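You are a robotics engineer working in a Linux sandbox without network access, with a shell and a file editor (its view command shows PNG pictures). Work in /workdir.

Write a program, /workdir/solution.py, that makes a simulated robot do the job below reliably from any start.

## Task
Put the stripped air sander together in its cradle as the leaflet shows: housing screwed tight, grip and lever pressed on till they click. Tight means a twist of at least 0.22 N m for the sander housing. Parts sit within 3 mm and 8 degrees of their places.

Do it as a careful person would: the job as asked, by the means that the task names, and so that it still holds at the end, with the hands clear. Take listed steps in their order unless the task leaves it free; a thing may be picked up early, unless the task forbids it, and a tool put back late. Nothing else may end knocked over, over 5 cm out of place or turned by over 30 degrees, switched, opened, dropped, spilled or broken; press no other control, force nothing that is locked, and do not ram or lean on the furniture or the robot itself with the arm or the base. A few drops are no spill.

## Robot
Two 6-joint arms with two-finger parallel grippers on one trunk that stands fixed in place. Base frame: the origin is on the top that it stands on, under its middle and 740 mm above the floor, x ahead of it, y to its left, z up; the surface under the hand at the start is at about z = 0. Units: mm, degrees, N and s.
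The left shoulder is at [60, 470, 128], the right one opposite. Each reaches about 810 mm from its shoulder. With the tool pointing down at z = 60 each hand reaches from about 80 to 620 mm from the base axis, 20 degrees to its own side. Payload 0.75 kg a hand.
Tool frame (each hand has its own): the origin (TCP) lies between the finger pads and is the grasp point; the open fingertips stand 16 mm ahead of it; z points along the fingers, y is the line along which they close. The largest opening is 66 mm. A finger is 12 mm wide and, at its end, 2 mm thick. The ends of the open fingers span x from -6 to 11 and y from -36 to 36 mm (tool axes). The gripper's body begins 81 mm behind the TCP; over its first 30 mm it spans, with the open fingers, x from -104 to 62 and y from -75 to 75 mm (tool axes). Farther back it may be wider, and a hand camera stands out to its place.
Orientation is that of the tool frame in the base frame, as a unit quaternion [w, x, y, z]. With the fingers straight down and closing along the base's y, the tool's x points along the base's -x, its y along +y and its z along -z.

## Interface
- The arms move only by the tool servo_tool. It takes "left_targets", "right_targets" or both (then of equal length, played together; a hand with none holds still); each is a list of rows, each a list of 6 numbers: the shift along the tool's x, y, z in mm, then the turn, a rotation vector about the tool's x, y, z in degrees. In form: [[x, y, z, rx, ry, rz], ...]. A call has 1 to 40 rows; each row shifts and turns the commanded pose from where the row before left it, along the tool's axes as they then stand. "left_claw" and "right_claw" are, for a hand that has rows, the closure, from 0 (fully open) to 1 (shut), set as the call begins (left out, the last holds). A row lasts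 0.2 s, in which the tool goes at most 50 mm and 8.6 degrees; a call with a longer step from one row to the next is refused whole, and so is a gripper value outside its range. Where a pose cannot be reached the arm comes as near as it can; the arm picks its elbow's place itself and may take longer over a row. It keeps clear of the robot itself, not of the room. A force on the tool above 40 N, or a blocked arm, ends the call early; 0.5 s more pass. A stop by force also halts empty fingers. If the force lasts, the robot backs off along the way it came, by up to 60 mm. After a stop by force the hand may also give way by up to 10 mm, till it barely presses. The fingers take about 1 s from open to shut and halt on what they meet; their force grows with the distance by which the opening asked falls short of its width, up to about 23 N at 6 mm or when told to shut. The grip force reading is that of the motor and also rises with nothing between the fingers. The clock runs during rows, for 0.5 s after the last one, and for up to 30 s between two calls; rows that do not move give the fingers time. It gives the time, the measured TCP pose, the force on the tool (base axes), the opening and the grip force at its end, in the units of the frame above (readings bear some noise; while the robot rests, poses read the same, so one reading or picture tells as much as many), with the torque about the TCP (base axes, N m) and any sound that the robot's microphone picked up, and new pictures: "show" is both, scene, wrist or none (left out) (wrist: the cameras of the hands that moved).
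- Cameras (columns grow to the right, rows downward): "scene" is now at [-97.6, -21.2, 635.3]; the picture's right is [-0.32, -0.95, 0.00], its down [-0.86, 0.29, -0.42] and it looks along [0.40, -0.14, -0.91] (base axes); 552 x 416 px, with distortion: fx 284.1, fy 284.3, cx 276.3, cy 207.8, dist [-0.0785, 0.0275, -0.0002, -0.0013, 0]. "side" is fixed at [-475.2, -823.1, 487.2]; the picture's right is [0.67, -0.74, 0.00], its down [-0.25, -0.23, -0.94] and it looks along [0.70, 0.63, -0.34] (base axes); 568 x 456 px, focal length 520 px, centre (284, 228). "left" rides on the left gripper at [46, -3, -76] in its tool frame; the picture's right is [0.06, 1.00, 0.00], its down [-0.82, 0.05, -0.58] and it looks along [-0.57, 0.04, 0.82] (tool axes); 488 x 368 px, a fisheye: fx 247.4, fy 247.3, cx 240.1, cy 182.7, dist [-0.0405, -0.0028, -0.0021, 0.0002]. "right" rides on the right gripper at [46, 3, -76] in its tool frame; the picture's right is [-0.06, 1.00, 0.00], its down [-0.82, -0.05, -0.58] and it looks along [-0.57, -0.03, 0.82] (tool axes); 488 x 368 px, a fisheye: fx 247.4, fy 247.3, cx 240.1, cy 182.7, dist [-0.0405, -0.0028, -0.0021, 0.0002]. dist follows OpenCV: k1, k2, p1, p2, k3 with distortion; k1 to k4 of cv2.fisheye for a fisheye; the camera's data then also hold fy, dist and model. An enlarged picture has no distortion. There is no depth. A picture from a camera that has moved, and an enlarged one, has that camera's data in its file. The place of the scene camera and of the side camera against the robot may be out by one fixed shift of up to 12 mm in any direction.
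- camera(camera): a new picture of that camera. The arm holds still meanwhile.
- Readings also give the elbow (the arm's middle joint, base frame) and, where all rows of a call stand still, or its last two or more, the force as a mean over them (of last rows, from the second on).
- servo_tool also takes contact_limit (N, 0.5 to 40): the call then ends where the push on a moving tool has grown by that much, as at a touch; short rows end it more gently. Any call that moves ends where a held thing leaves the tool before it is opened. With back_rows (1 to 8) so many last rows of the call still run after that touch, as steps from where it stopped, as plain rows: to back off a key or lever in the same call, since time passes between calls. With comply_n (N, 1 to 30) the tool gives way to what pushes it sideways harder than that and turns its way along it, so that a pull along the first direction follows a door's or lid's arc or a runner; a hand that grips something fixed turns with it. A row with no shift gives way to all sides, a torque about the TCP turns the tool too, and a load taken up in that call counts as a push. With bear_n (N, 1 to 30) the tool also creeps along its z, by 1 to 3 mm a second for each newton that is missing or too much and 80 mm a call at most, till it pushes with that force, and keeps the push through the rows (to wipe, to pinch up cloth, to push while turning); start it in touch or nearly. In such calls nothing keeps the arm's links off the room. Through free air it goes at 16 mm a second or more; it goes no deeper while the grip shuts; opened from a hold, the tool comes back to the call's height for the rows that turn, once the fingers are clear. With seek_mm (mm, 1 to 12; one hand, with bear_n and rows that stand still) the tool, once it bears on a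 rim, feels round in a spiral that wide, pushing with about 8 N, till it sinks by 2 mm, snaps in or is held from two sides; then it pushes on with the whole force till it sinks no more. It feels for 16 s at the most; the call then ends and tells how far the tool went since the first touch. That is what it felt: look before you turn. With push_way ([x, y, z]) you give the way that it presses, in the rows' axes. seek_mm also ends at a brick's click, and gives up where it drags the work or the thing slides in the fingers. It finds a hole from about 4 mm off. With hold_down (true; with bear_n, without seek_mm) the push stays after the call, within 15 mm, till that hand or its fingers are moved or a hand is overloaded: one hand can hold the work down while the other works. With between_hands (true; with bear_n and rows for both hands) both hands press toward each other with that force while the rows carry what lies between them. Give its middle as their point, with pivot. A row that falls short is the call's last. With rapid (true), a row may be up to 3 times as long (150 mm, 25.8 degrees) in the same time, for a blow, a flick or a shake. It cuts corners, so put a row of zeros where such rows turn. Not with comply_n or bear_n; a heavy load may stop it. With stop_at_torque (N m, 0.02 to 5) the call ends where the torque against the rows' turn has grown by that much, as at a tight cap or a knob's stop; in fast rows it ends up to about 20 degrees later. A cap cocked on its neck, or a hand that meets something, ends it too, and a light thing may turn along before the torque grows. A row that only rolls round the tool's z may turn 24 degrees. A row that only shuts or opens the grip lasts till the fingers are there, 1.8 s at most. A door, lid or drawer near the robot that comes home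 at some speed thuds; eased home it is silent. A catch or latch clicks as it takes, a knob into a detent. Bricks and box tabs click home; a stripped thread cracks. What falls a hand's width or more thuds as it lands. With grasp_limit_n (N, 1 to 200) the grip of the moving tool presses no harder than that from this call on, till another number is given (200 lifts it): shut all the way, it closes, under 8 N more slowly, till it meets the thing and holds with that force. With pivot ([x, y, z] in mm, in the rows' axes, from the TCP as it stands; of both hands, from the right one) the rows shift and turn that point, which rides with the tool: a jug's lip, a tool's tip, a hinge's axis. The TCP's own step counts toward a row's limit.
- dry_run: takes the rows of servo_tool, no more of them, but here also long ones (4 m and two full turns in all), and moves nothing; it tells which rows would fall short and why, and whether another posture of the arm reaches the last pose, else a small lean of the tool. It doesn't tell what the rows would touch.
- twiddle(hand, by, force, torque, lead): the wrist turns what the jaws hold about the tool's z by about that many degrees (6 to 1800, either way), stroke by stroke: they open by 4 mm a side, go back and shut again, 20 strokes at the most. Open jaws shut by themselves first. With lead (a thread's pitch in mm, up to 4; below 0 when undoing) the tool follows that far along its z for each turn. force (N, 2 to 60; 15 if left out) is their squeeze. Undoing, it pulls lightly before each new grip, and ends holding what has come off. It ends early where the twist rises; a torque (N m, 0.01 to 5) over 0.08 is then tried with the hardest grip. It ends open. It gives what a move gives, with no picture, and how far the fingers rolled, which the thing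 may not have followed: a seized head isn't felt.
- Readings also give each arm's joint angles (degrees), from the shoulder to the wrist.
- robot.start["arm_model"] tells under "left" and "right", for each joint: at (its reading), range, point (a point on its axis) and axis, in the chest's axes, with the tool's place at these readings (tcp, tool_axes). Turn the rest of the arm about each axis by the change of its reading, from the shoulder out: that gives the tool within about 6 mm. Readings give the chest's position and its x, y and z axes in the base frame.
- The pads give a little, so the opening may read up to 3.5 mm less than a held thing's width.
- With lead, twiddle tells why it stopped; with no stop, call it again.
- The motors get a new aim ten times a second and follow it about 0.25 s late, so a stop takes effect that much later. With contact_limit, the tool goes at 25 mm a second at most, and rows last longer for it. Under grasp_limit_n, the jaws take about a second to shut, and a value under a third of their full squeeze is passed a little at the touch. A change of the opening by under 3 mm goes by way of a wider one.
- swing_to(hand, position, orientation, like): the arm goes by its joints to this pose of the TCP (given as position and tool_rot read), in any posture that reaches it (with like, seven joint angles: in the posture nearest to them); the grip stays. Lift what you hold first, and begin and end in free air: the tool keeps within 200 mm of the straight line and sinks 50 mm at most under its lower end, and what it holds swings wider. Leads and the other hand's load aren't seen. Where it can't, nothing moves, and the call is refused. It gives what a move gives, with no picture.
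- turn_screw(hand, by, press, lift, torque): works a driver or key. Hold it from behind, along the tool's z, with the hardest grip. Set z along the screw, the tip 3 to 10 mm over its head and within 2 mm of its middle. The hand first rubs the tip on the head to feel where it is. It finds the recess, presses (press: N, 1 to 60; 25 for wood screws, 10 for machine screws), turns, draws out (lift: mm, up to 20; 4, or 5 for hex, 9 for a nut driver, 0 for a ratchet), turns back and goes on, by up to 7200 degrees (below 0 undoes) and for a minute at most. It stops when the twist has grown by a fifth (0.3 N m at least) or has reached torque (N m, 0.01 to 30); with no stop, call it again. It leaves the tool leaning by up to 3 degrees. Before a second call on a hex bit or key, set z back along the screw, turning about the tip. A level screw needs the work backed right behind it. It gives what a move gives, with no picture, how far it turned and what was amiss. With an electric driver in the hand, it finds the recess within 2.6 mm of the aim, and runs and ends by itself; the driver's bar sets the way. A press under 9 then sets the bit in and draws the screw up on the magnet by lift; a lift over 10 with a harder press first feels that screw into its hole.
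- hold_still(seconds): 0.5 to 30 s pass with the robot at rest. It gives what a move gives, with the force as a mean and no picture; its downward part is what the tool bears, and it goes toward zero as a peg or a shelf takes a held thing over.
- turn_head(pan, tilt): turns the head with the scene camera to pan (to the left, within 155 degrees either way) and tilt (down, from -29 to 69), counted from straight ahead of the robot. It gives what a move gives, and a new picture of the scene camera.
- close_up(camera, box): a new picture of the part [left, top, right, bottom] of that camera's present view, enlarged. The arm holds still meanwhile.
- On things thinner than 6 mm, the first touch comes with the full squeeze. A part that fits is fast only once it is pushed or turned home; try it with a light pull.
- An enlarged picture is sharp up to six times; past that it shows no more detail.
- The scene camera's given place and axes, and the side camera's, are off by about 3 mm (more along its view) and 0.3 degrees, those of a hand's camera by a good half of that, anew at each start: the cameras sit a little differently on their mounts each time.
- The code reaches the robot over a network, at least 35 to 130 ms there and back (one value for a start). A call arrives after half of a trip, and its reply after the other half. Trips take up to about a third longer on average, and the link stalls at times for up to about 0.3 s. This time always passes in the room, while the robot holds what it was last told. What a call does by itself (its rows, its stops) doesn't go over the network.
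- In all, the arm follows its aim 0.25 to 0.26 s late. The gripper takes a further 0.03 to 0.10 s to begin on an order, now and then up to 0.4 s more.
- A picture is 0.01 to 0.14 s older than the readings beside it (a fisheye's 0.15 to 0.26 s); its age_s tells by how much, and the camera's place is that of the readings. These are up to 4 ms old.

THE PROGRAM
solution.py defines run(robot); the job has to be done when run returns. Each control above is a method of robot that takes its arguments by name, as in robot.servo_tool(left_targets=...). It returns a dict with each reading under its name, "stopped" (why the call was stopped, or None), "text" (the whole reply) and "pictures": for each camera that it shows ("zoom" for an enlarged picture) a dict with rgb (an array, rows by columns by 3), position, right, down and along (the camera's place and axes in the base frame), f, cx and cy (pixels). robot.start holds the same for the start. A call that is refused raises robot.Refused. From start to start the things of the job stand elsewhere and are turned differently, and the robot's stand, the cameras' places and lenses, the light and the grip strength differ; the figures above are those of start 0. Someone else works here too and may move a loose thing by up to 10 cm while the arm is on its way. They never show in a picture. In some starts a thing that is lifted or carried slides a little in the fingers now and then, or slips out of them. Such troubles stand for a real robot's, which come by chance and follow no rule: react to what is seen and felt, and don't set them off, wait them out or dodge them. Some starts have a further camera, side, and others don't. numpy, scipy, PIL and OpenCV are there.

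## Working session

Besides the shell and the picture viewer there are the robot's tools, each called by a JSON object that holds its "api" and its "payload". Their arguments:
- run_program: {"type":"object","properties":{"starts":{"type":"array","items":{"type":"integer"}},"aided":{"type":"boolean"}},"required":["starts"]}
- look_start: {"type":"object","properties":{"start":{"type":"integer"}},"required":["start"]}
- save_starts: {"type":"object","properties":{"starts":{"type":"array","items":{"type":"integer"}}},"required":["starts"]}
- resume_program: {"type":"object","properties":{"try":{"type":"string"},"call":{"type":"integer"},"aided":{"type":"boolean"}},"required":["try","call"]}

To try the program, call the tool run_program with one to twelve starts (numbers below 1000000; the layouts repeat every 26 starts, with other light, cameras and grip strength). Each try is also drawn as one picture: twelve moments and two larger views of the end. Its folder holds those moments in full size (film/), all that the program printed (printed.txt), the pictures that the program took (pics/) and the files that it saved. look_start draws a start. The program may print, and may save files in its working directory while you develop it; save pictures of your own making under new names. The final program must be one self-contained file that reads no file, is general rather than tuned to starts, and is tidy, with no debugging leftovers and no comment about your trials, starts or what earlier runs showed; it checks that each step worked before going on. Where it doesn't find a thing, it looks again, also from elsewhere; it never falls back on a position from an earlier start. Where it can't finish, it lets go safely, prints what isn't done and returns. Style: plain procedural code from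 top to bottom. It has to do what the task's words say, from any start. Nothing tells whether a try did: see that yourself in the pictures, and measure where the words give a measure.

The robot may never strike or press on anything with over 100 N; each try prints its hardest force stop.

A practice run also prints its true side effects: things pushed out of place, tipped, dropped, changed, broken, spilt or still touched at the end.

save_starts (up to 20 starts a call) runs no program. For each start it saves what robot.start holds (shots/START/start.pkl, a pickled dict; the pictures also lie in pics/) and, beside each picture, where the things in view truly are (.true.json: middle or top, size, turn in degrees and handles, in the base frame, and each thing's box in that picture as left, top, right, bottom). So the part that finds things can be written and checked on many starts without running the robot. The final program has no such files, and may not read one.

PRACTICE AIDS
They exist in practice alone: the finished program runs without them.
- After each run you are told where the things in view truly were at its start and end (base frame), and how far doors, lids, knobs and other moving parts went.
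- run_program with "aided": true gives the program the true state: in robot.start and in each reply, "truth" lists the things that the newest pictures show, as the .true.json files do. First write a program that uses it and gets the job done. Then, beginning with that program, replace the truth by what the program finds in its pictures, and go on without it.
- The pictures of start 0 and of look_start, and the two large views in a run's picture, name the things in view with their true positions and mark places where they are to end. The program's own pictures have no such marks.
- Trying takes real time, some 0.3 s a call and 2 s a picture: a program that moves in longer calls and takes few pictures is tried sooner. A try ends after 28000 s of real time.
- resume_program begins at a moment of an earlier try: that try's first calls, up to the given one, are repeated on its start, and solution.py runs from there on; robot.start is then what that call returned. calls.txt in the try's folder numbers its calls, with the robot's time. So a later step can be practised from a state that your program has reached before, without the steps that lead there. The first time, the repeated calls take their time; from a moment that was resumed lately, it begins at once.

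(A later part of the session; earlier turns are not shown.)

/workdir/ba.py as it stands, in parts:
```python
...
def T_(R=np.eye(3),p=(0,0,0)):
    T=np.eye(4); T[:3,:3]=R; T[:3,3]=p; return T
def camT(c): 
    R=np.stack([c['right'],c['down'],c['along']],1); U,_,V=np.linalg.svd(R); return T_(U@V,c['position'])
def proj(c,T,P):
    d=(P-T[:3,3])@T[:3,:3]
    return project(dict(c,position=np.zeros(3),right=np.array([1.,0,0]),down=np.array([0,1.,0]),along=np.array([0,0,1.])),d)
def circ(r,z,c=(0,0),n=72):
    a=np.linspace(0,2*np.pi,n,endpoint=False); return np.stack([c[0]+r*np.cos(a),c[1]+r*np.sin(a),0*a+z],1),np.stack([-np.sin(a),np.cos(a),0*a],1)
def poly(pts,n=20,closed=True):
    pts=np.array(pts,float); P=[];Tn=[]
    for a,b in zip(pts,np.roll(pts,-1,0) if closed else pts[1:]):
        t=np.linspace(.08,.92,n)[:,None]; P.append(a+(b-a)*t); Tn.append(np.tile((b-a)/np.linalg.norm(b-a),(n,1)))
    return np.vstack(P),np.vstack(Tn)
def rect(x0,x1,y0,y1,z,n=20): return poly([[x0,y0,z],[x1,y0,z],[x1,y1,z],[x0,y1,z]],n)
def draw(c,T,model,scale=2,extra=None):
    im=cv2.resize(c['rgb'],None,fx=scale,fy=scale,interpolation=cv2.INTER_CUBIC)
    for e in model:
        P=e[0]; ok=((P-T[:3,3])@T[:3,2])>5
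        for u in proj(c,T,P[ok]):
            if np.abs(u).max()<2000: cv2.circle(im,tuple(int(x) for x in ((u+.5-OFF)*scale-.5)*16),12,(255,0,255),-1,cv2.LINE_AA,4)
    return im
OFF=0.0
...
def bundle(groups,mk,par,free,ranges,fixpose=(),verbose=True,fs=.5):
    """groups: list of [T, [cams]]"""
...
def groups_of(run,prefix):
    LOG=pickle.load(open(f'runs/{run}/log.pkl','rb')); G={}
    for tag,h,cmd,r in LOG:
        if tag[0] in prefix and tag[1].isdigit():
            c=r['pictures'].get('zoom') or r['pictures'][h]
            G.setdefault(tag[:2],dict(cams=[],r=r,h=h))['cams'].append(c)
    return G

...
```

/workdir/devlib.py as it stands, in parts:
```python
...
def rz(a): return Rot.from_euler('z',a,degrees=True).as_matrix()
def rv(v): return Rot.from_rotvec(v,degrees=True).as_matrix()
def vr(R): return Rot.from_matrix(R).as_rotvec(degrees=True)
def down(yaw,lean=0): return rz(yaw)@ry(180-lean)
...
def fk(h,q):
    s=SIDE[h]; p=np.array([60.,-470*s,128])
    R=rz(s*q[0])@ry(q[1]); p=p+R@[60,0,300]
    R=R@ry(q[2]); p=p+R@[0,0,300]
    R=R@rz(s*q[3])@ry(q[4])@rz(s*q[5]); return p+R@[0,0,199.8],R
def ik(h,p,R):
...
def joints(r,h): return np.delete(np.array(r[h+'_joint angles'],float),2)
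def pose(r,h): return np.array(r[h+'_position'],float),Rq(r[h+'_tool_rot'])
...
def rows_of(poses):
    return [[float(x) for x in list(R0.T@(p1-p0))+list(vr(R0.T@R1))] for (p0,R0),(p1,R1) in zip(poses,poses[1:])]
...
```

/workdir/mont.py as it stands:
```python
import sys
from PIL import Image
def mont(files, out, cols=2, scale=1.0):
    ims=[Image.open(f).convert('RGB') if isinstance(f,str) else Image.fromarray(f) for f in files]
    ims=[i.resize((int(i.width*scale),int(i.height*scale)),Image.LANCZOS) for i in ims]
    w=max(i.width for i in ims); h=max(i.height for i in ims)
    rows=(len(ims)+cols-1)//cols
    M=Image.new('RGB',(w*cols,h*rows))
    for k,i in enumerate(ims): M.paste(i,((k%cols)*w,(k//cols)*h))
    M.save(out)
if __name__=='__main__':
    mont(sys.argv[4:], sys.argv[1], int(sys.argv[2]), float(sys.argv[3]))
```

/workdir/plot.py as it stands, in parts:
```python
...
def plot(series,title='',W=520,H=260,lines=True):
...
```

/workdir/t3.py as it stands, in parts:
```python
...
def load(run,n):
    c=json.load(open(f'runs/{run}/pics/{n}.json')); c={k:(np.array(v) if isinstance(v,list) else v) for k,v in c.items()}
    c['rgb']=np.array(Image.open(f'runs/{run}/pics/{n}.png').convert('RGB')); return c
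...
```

View /workdir/tmp/a.png

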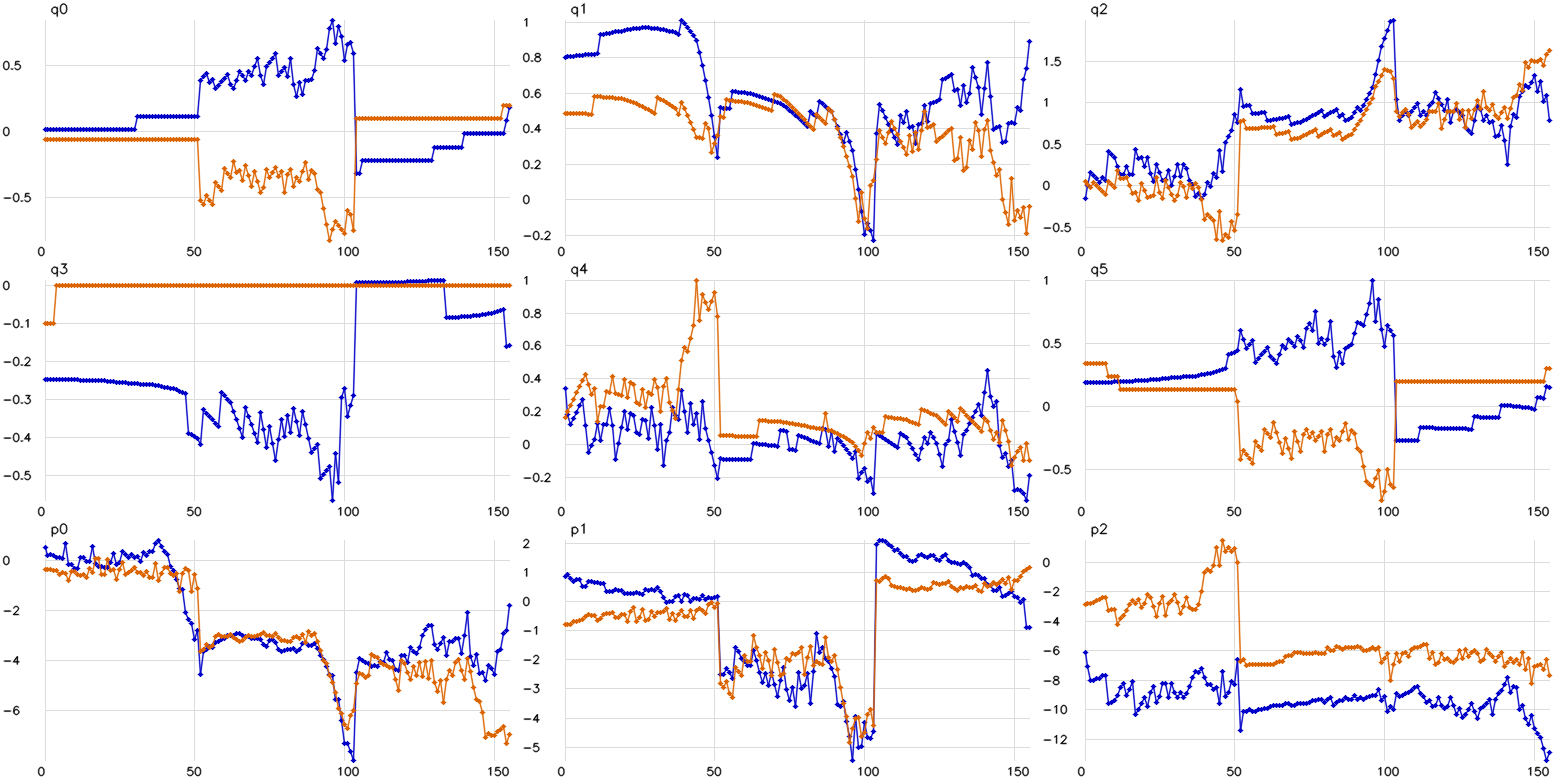

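```bash
cd /workdir; cat > t6.py <<'EOF'
from devlib import *
h='left'
def sim(nd_t,nd_r):
    q0=ik(h,np.array([230,-60,160.]),down(-72,18)); cmd=[q0]; P=list(fk(h,q0)); out=[]
    def goq(qs):
        Q=[cmd[0]]
        for q in qs:
            row=rows_of([fk(h,Q[-1]),fk(h,q)])[0]; n=int(max(np.linalg.norm(row[:3])/45,np.linalg.norm(row[3:])/8))+1
            Q+=list(np.linspace(Q[-1],q,n+1)[1:])
        for r in rows_of([fk(h,q) for q in Q]):
            P[0]=P[0]+P[1]@np.round(r[:3],nd_t); P[1]=P[1]@rv(np.round(r[3:],nd_r))
        cmd[0]=np.array(qs[-1]); out.append(ik(h,*P)-cmd[0])
    goq([q0-1.5,q0-2.5,q0-2.5]); goq([q0-1.5,q0-.7,q0])
    for k in range(1,25): goq([q0+.06*k])
    goq([q0+.5,q0-.3,q0-1])
    for k in range(1,25): goq([q0-1-.06*k])
    rng=np.random.default_rng(0); A=np.array([.6,1.3,1.0,.6,.6,.6])
    for k in range(16): q=q0+rng.uniform(-1,1,6); goq([q+A*(1.3-i/16)*(-1)**i for i in range(16)]+[q])
    for k in range(16): q=q0+rng.uniform(-1,1,6); goq([q+A*(1.2-i/30)*(-1)**(i//2) for i in range(30)]+[q])
    for k in range(16):
        q=q0+rng.uniform(-2,2,6); s=rng.choice([-1,1],6); a=q-s*3.0; c=cmd[0]
        goq([c+(a-c)*t for t in (.25,.5,.75,1)]+[a+(q-a)*t for t in np.linspace(0,1,12)])
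    return np.array(out)
L=pickle.load(open('runs/008_start0/log.pkl','rb'))[1:]
D=np.array([joints(r,h)-c for t,h,c,r in L])
for nd in [(9,9),(1,9),(1,1),(1,2),(2,2)]:
    o=sim(*nd); E=D-o
    print(nd,'end drift',o[-1],'std fine+',E[3:26].std(0),'dither',E[51:83].std(0))
EOF
python3 t6.py
```

```text
(9, 9) end drift [-0.  0. -0.  0.  0. -0.] std fine+ [0.07 0.1  0.17 0.12 0.28 0.14] dither [0.15 0.31 0.48 0.22 0.26 0.17]
(1, 9) end drift [ 0.68 -0.58  1.33 -0.25 -0.76  0.71] std fine+ [0.07 0.1  0.17 0.12 0.25 0.13] dither [0.09 0.15 0.18 0.27 0.2  0.21]
(1, 1) end drift [ 0.04 -0.05  0.31  1.1   0.41 -0.45] std fine+ [0.13 0.11 0.2  0.23 0.38 0.43] dither [0.19 0.24 0.33 0.41 0.39 0.51]
(1, 2) end drift [ 0.46 -0.75  1.62  0.42 -1.06  0.31] std fine+ [0.07 0.1  0.18 0.12 0.24 0.15] dither [0.07 0.15 0.18 0.13 0.21 0.15]
(2, 2) end drift [-0.24 -0.15  0.22  0.68 -0.25 -0.42] std fine+ [0.07 0.1  0.17 0.12 0.27 0.16] dither [0.21 0.28 0.44 0.13 0.24 0.25]
```

```bash
cd /workdir
grep -ho '"name": "motor parts board"[^}]*' shots/*/pics/*.true.json | head -1
cat > t7.py <<'EOF'
from ba import *
from mont import mont
G=groups_of('005_start0','TP')
TF=T_(rz(-105),[244,155,0])
par=dict(a=118,b=80,h=11.35,rr1=11.3,rr0=7.5,zb=26,rb=13.2,rbh=5.5,rp=24.8,zp=27,rh=6,xp=20.5,rph=2.7,rk=14.8,zc=40,rc=24.8,rci=20.3,ec=-2.5,rro=15.8,rrh=6,w=2,ri=6.8,
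  y1=30,y2=25,y3=10,y4=-40)
S=dict(b1=(80,-40),b2=(0,-40),p1=(-80,-40),c=(0,40),r=(80,40),p2=(-80,40))
for k,v in S.items(): par[k+'x'],par[k+'y']=v
def at(p,k,yaw,es):
    R=rz(yaw); return [(e[0]@R.T+[p[k+'x'],p[k+'y'],0],e[1]@R.T)+tuple(e[2:]) for e in es]
def board(p,C): return [rect(-p['a'],p['a'],-p['b'],p['b'],p['h'],40)+([1,0,-.5],)]
def mk(p,C):
    M=board(p,C)
    for k in('b1','b2'): M+=at(p,k,0,[circ(p['rr1'],p['zb'],n=36)+([0,-.7,-.7],),circ(p['rr0'],p['zb'],n=24)+([0,.7,.7],),circ(p['rb'],p['zb'],n=36)+([.3,.5,.5],),circ(p['rbh'],p['zb'],n=24)+([-.5,-.5,-.5],)])
    M+=at(p,'p1',p['y1'],[circ(p['rp'],p['zp'])+([.7,.7,0],),circ(p['rh'],p['zp'],n=24)+([-.7,-.7,0],),circ(p['rph'],p['zp'],(p['xp'],0),16)+([-.7,-.7,0],)])
    M+=at(p,'p2',p['y4'],[circ(p['rp'],p['zp'])+([.7,.7,0],),circ(p['rk'],p['zp'],n=36)+([-.7,-.7,0],),circ(p['rph'],p['zp'],(p['xp'],0),16)+([-.7,-.7,0],)])
    M+=at(p,'c',p['y2'],[circ(p['rc'],p['zc'])+(None,),circ(p['rci'],p['zc'],(p['ec'],0))+([-.5,-.5,-.5],),circ(p['rph'],p['zc'],(p['xp'],0),16)+([-.5,-.5,-.5],)])
    M+=at(p,'r',p['y3'],[circ(p['rro'],p['zc'],n=50)+([.3,.5,.6],),circ(p['rrh'],p['zc'],n=24)+([-.5,-.5,-.5],)])
    for i in range(5): M+=at(p,'r',p['y3']+72*i,[poly([[15.5,p['w'],p['zc']],[p['ri'],p['w'],p['zc']],[p['ri'],-p['w'],p['zc']],[15.5,-p['w'],p['zc']]],5,False)+([-.5,-.5,-.5],)])
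    return M
gs=[[np.linalg.inv(TF)@camT(g['cams'][0]),g['cams'][:1]] for g in G.values()]
par=bundle(gs[:1],board,par,[],[30,20,10,6])
E=gs[0][0]@np.linalg.inv(np.linalg.inv(TF)@camT(G['T0']['cams'][0]))
for g in gs[1:]: g[0]=E@g[0]
bundle(gs,board,par,[],[15,10])
bundle(gs,mk,par,['a','b'],[10,6,4])
for g,h in zip(gs,G.values()): g[1]=h['cams']
free=[k for k in par if k not in('b1x','b1y','p2x','p2y','zb')]
par=bundle(gs,mk,par,['a','b'],[8,5]); par=bundle(gs,mk,par,free,[8,5,4,3,3]); print({k:round(float(v),2) for k,v in par.items()})
ims=[]
for (T,cams),g in zip(gs,G.values()):
    ims.append(draw(cams[1],T,mk(par,T[:3,3]),1))
    Tr=camT(cams[0]); Tt=TF@T; p,R=pose(g['r'],'left'); E=Tt@np.linalg.inv(Tr)
    print(joints(g['r'],'left'),'dTCP',E[:3,:3]@p+E[:3,3]-p,'dR',vr(E[:3,:3]),'in tool',R.T@vr(E[:3,:3]))
mont(ims,'tmp/a.png',3,1.1)
EOF
python3 t7.py
```

```text
"name": "motor parts board", "centre": [301.0, 161.0, 9.0], "size": [240.0, 160.0, 18.0], "yaw": -77.0, "tilt": 0, "foot_top_z": [0.0, 18.0], "box": [-17, -71, 157, 114]
L 30 n 142 med 0.72 inl 0.48
L 20 n 143 med 0.594 inl 0.59
L 10 n 138 med 0.59 inl 0.63
L 6 n 135 med 0.237 inl 0.79
L 15 n 609 med 0.311 inl 0.79
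L 10 n 600 med 0.242 inl 0.83
L 10 n 3960 med 0.734 inl 0.49
L 6 n 3782 med 0.379 inl 0.68
L 4 n 3692 med 0.339 inl 0.73
L 8 n 5317 med 0.537 inl 0.58
L 5 n 5210 med 0.432 inl 0.66
L 8 n 5397 med 0.38 inl 0.67
L 5 n 5492 med 0.318 inl 0.77
L 4 n 5457 med 0.295 inl 0.78
L 3 n 5435 med 0.279 inl 0.79
L 3 n 5432 med 0.281 inl 0.8
{'a': 119.96, 'b': 79.9, 'h': 11.05, 'rr1': 11.61, 'rr0': 7.82, 'zb': 26.0, 'rb': 13.41, 'rbh': 5.45, 'rp': 24.73, 'zp': 26.63, 'rh': 6.22, 'xp': 20.79, 'rph': 2.56, 'rk': 14.94, 'zc': 39.14, 'rc': 24.91, 'rci': 19.29, 'ec': -2.81, 'rro': 16.08, 'rrh': 5.34, 'w': -3.08, 'ri': 4.96, 'y1': 29.05, 'y2': 24.97, 'y3': 19.43, 'y4': -40.77, 'b1x': 80.0, 'b1y': -40.0, 'b2x': 0.01, 'b2y': -40.03, 'p1x': -80.05, 'p1y': -39.94, 'cx': 0.41, 'cy': 40.16, 'rx': 80.23, 'ry': 39.89, 'p2x': -80.0, 'p2y': 40.0}
[59.7  1.6 94.9  0.  84.9 -0.4] dTCP [ 8.26  8.87 -0.91] dR [ 2.38  1.11 -1.65] in tool [-0.27  2.62  1.65]
[ 71.6   8.2 108.7   0.1  53.8   0.1] dTCP [ 8.84  9.21 -2.25] dR [ 2.48  0.35 -2.09] in tool [-0.11  2.46  2.13]
[ 54.2 -12.9 133.9   0.   50.   -0.2] dTCP [ 7.03  8.28 -3.28] dR [ 2.1   1.14 -1.79] in tool [-0.01  2.37  1.82]
[ 55.5   5.7 110.1   0.1  55.4  -0.1] dTCP [ 6.94  8.08 -2.19] dR [ 2.35  1.06 -1.83] in tool [-0.18  2.54  1.88]
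[63.4 15.3 96.9 -0.1 59.   0.2] dTCP [ 7.95  7.99 -2.51] dR [ 2.51  0.94 -1.92] in tool [0.   2.66 1.94]
[ 45.7  -0.3 120.7  -0.1  51.2  -0.1] dTCP [ 5.84  7.48 -3.3 ] dR [ 2.01  1.63 -1.82] in tool [0.03 2.57 1.84]
```

View /workdir/tmp/a.png

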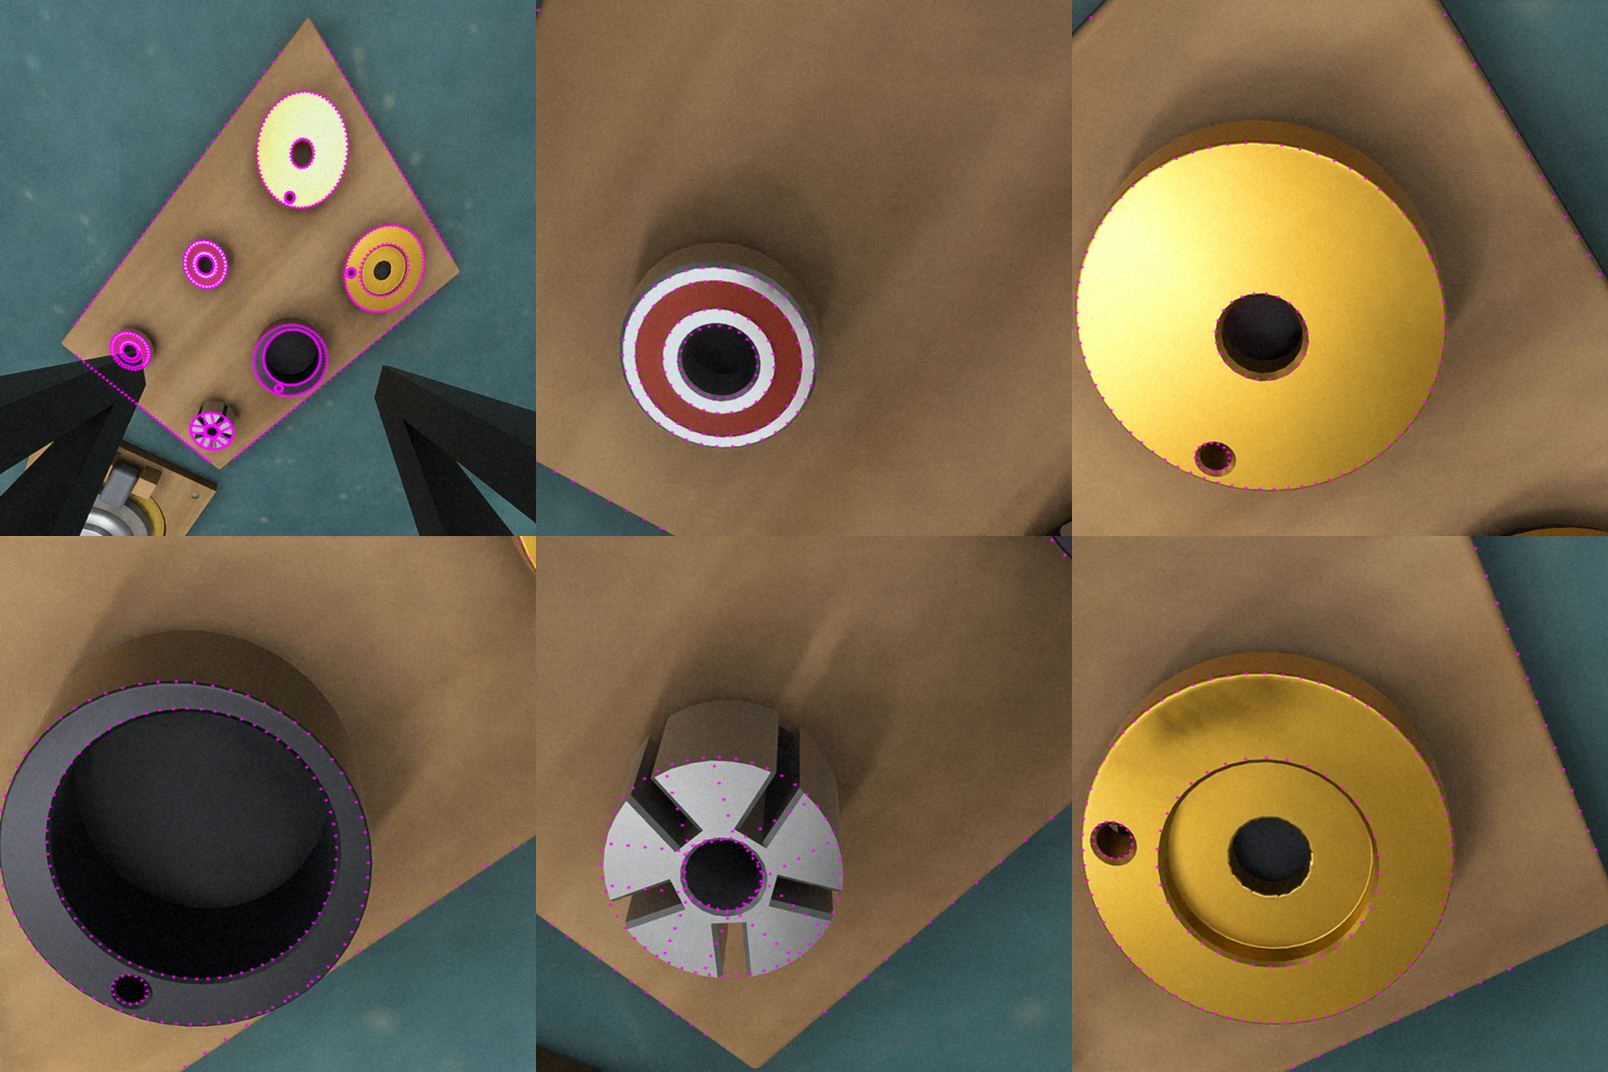

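```bash
cd /workdir; cat >> ba.py <<'EOF'
def ortho(c,T,x0,x1,y0,y1,z,ppm=12,grid=5,F=np.eye(4)):
    X,Y=np.meshgrid(np.arange(x0,x1,1/ppm),np.arange(y1,y0,-1/ppm)); P=np.stack([X,Y,0*X+z],-1).reshape(-1,3)@F[:3,:3].T+F[:3,3]
    u=(proj(c,T,P)-OFF).reshape(X.shape+(2,)).astype(np.float32); im=cv2.remap(c['rgb'],u[...,0],u[...,1],cv2.INTER_CUBIC)
    if grid:
        for x in np.arange(np.ceil(x0/grid),x1/grid)*grid:
            for y in np.arange(np.ceil(y0/grid),y1/grid)*grid:
                cv2.drawMarker(im,(int(round((x-x0)*ppm)),int(round((y1-y)*ppm))),(255,0,255) if x and y else (0,255,255),0,5)
    return im
EOF
cat >> t7.py <<'EOF'
from plot import plot
import ba
par.update(a=120,b=80,h=11.4,zb=26,zp=27,zc=40,b2x=0,b2y=-40,p1x=-80,p1y=-40,cx=0,cy=40,rx=80,ry=40,y1=30,y2=25,y3=10+36,y4=-40,w=2.3,ri=6.5,rh=6.1,rph=2.9,rci=19.6,rrh=5.9)
def mk3(p,C):
    M=mk(p,C); return M[:-5]+[(e[0],-e[1],e[2]) for e in M[-5:]]
for off in (0,.5):
    ba.OFF=off
    p2=bundle(gs,mk3,par,[k for k in par if k[0] in 'rwe' and k not in('rx','ry')]+['h','y3'],[6,4,3,3]); print(off,{k:round(float(v),2) for k,v in p2.items() if k[0] in 'rwehy'})
ims=[];pl=[]
for gi,k,yaw,z,r in [(1,'b1',0,26,15),(2,'p1',30,27,26),(3,'c',25,40,26),(4,'r',10,40,18),(5,'p2',-40,27,26)]:
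    T,cams=gs[gi]; F=T_(rz(yaw),[par[k+'x'],par[k+'y'],0])
    ims.append(ortho(cams[1],T,-r,r,-r,r,z,260/r,5,F))
    rr=np.arange(0,r,.05); a=np.linspace(0,2*np.pi,90); P=np.stack([np.outer(rr,np.cos(a))+(-2.8 if k=='c' else 0),np.outer(rr,np.sin(a)),np.full((len(rr),90),z)],-1).reshape(-1,3)@F[:3,:3].T+F[:3,3]
    u=(proj(cams[1],T,P)-ba.OFF).reshape(len(rr),90,2).astype(np.float32); g=np.median(cv2.remap(cams[1]['rgb'],u[...,0],u[...,1],1)[...,1].astype(float),1); d=np.gradient(np.convolve(g,np.ones(3)/3,'same'))
    print(k,[(round(rr[i],2),round(d[i])) for i in range(3,len(d)-3) if abs(d[i])>3 and abs(d[i])==np.abs(d[i-3:i+4]).max()])
mont(ims,'tmp/a.png',3,1)
EOF
python3 t7.py | tail -15 | sed 's/np.float64//g'
```

```text
L 6 n 5495 med 0.361 inl 0.73
L 4 n 5428 med 0.319 inl 0.78
L 3 n 5453 med 0.289 inl 0.8
L 3 n 5443 med 0.284 inl 0.8
0 {'h': 11.21, 'rr1': 11.5, 'rr0': 7.84, 'rb': 13.49, 'rbh': 5.43, 'rp': 24.74, 'rh': 6.23, 'rph': 2.57, 'rk': 14.87, 'rc': 24.84, 'rci': 19.23, 'ec': -2.7, 'rro': 16.0, 'rrh': 5.79, 'w': -2.19, 'ri': 6.85, 'y1': 30.0, 'y2': 25.0, 'y3': 47.07, 'y4': -40.0, 'rx': 80.0, 'ry': 40.0}
L 6 n 5503 med 0.27 inl 0.77
L 4 n 5459 med 0.25 inl 0.83
L 3 n 5429 med 0.235 inl 0.84
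L 3 n 5479 med 0.233 inl 0.84
0.5 {'h': 11.36, 'rr1': 11.53, 'rr0': 7.86, 'rb': 13.46, 'rbh': 5.39, 'rp': 24.76, 'rh': 6.18, 'rph': 2.54, 'rk': 14.89, 'rc': 24.99, 'rci': 19.38, 'ec': -2.69, 'rro': 16.05, 'rrh': 5.06, 'w': -2.23, 'ri': 6.88, 'y1': 30.0, 'y2': 25.0, 'y3': 46.91, 'y4': -40.0, 'rx': 80.0, 'ry': 40.0}
b1 [((5.25), 7), ((5.85), 27), ((7.85), -28), ((11.75), 28), ((13.45), -26)]
p1 [((5.5), 8), ((6.35), 24), ((24.75), -21)]
c [((19.35), 3)]
r [((5.2), 12), ((5.85), 17), ((7.15), -14), ((7.9), 6), ((16.05), -11)]
p2 [((5.25), 18), ((11.75), 3), ((14.4), -8), ((14.8), 11), ((24.75), -13)]
```

View /workdir/tmp/a.png

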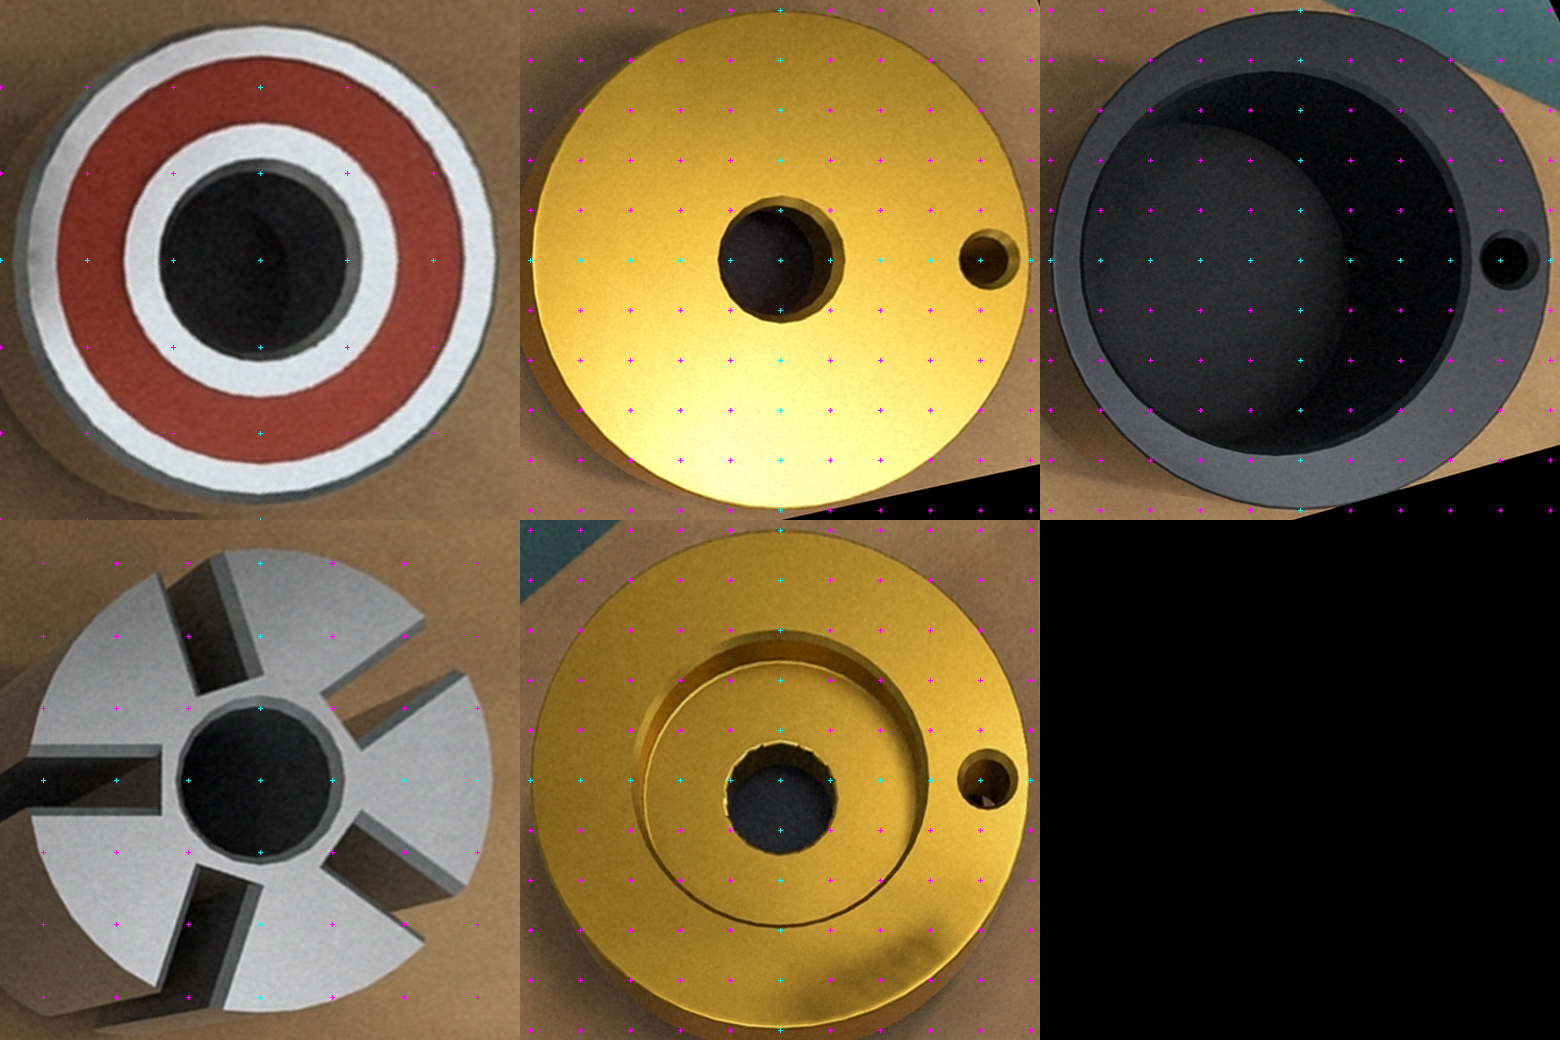

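```bash
cd /workdir; sed -i 's/^OFF=0.0/OFF=0.5/' ba.py
python3 t4.py > tmp/o.txt; tail -8 tmp/o.txt | head -1
cat > t8.py <<'EOF'
from ba import *
from mont import mont
G=groups_of('006_start0','FVHL'); gs,_=pickle.load(open('tmp/F.pkl','rb'))
TF=T_(rz(-90),[220,-100,-.62])
def camm(g,x):
    p,R=pose(g['r'],'right'); q=joints(g['r'],'right'); M=np.linalg.inv(T_(R,p))@camT(g['cams'][0]); p0,R0=fk('right',q); p1,R1=fk('right',q+x[:6])
    return T_(R1,p1)@np.linalg.inv(T_(R0,p0))@T_(R,p)@T_(rv(x[9:12]),x[6:9])@M
def res(x):
    r=[]
    for k,(T,_) in enumerate(gs):
        A=camm(G[f'F{k}'],x); B=TF@T; r+=list(A[:3,3]-B[:3,3])+list(3*vr(A[:3,:3]@B[:3,:3].T))
    return np.r_[r,x[:9]*.1,x[9:]]
x=least_squares(res,np.zeros(12)).x; print(x); print(res(x)[:42].reshape(7,6))
def fitb(keys,F,mk,par,free):
    g=[[np.linalg.inv(F)@camm(G[k],x),G[k]['cams'][:1]] for k in keys]; g0=[a[0].copy() for a in g]
    bundle(g,mk,par,[],[8,5],verbose=False)
    for a,k in zip(g,keys): a[1]=G[k]['cams']
    par=bundle(g,mk,par,free,[8,5,3,3],verbose=False); print({k:round(float(v),2) for k,v in par.items()})
    for a,b in zip(g,g0): print('  shift',a[0][:3,3]-b[:3,3],vr(a[0][:3,:3]@b[:3,:3].T))
    return g,par
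def mkv(p,C):
    M=[rect(-p['a'],p['a'],-p['b'],p['b'],p['h'],30)+([1,0,-.5],)]
    for i in range(-2,3): M.append(rect(32*i-p['l'],32*i+p['l'],-p['t'],p['t'],p['z'],6)+(None,))
    return M
gv,pv=fitb(['V0','V1','V2'],T_(rz(-122),[60,-225,0]),mkv,dict(a=80,b=20,h=16.5,l=4.4,t=1.4,z=31),['b','l','t','z'])
gl,pl=fitb(['L0','L1','L2','L3'],T_(rz(-84),[310,-461,0]),lambda p,C:[rect(-p['a'],p['a'],-p['b'],p['b'],11.4,30)+([1,0,-.5],)],dict(a=65,b=60),['b'])
gh=[[np.linalg.inv(T_(rz(-68),[336-28*np.cos(np.radians(-68)),-309-28*np.sin(np.radians(-68)),0]))@camm(G[k],x),G[k]['cams']] for k in('H0','H1','H2')]
pickle.dump((gv,gl,gh,x),open('tmp/VLH.pkl','wb'))
ims=[ortho(gv[1][1][2],gv[1][0],-12,12,-12,12,31,20,2),ortho(gv[2][1][2],gv[2][0],-12,12,-12,12,31,20,2),ortho(gv[1][1][2],gv[1][0],-12,12,-12,12,17,20,2)]
ims+=[ortho(g[1][1],g[0],-35,90,-40,40,z,4,10) for g,z in((gh[0],64),(gh[1],64),(gh[0],46))]
ims+=[ortho(g[1][1],g[0],-70,70,-65,65,z,3.7,10) for g,z in((gl[0],60),(gl[1],60),(gl[2],60))]
mont(ims,'tmp/a.png',3)
EOF
python3 t8.py
```

```text
{'a': 95.0, 'b': 80.0, 'h': 12.0, 'rp': 61.54, 'zp': 10.66, 'x': 0.0, 'y': 0.0, 'rb': 25.34, 'zb': 48.1, 'rk': 14.84, 'rs': 4.98, 'zs': 94.05, 'rt': 3.86, 'xp': 20.72, 'yp': -0.14, 'rpin': 1.98, 'zpin': 85.32, 'rpt': 0.8, 'rsk': 52.0, 'zsk': 27.0}
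[-0.2  -0.1   0.69  1.61 -1.51  0.17  0.35 -2.51 -4.28 -1.02  0.38  0.21]
[[  5.59  -1.47   2.    -1.02   4.35  -1.35]
 [  6.34  -1.53   2.38  -1.04   4.94  -1.63]
 [  4.31   4.11   1.51  -4.95   1.66  -1.43]
 [  1.25  -1.73   1.92   1.21   1.    -1.86]
 [-28.24  15.36  -9.11  -1.13 -23.38   0.24]
 [  6.38  -3.66   1.24   1.64   3.43   1.11]
 [  3.6   -5.09   0.66   1.67   2.56  -0.16]]
{'a': 80.0, 'b': 19.83, 'h': 16.5, 'l': 4.18, 't': -0.01, 'z': 29.55}
  shift [  4.44 -22.49  -3.51] [5.31 1.64 0.97]
  shift [  5.8  -11.15  -1.  ] [2.73 1.86 0.95]
  shift [ 1.93  3.14 -3.82] [-3.64  1.11  0.96]
{'a': 65.0, 'b': 60.03}
  shift [-1.5  -3.85 -1.98] [ 1.06 -1.41  0.62]
  shift [ 0.78 -7.53 -1.32] [ 1.8  -0.19  0.58]
  shift [ 3.2  -0.56 -1.65] [-0.27 -0.37  0.7 ]
  shift [-1.99 -1.75 -1.39] [ 0.84 -1.59  0.21]
```

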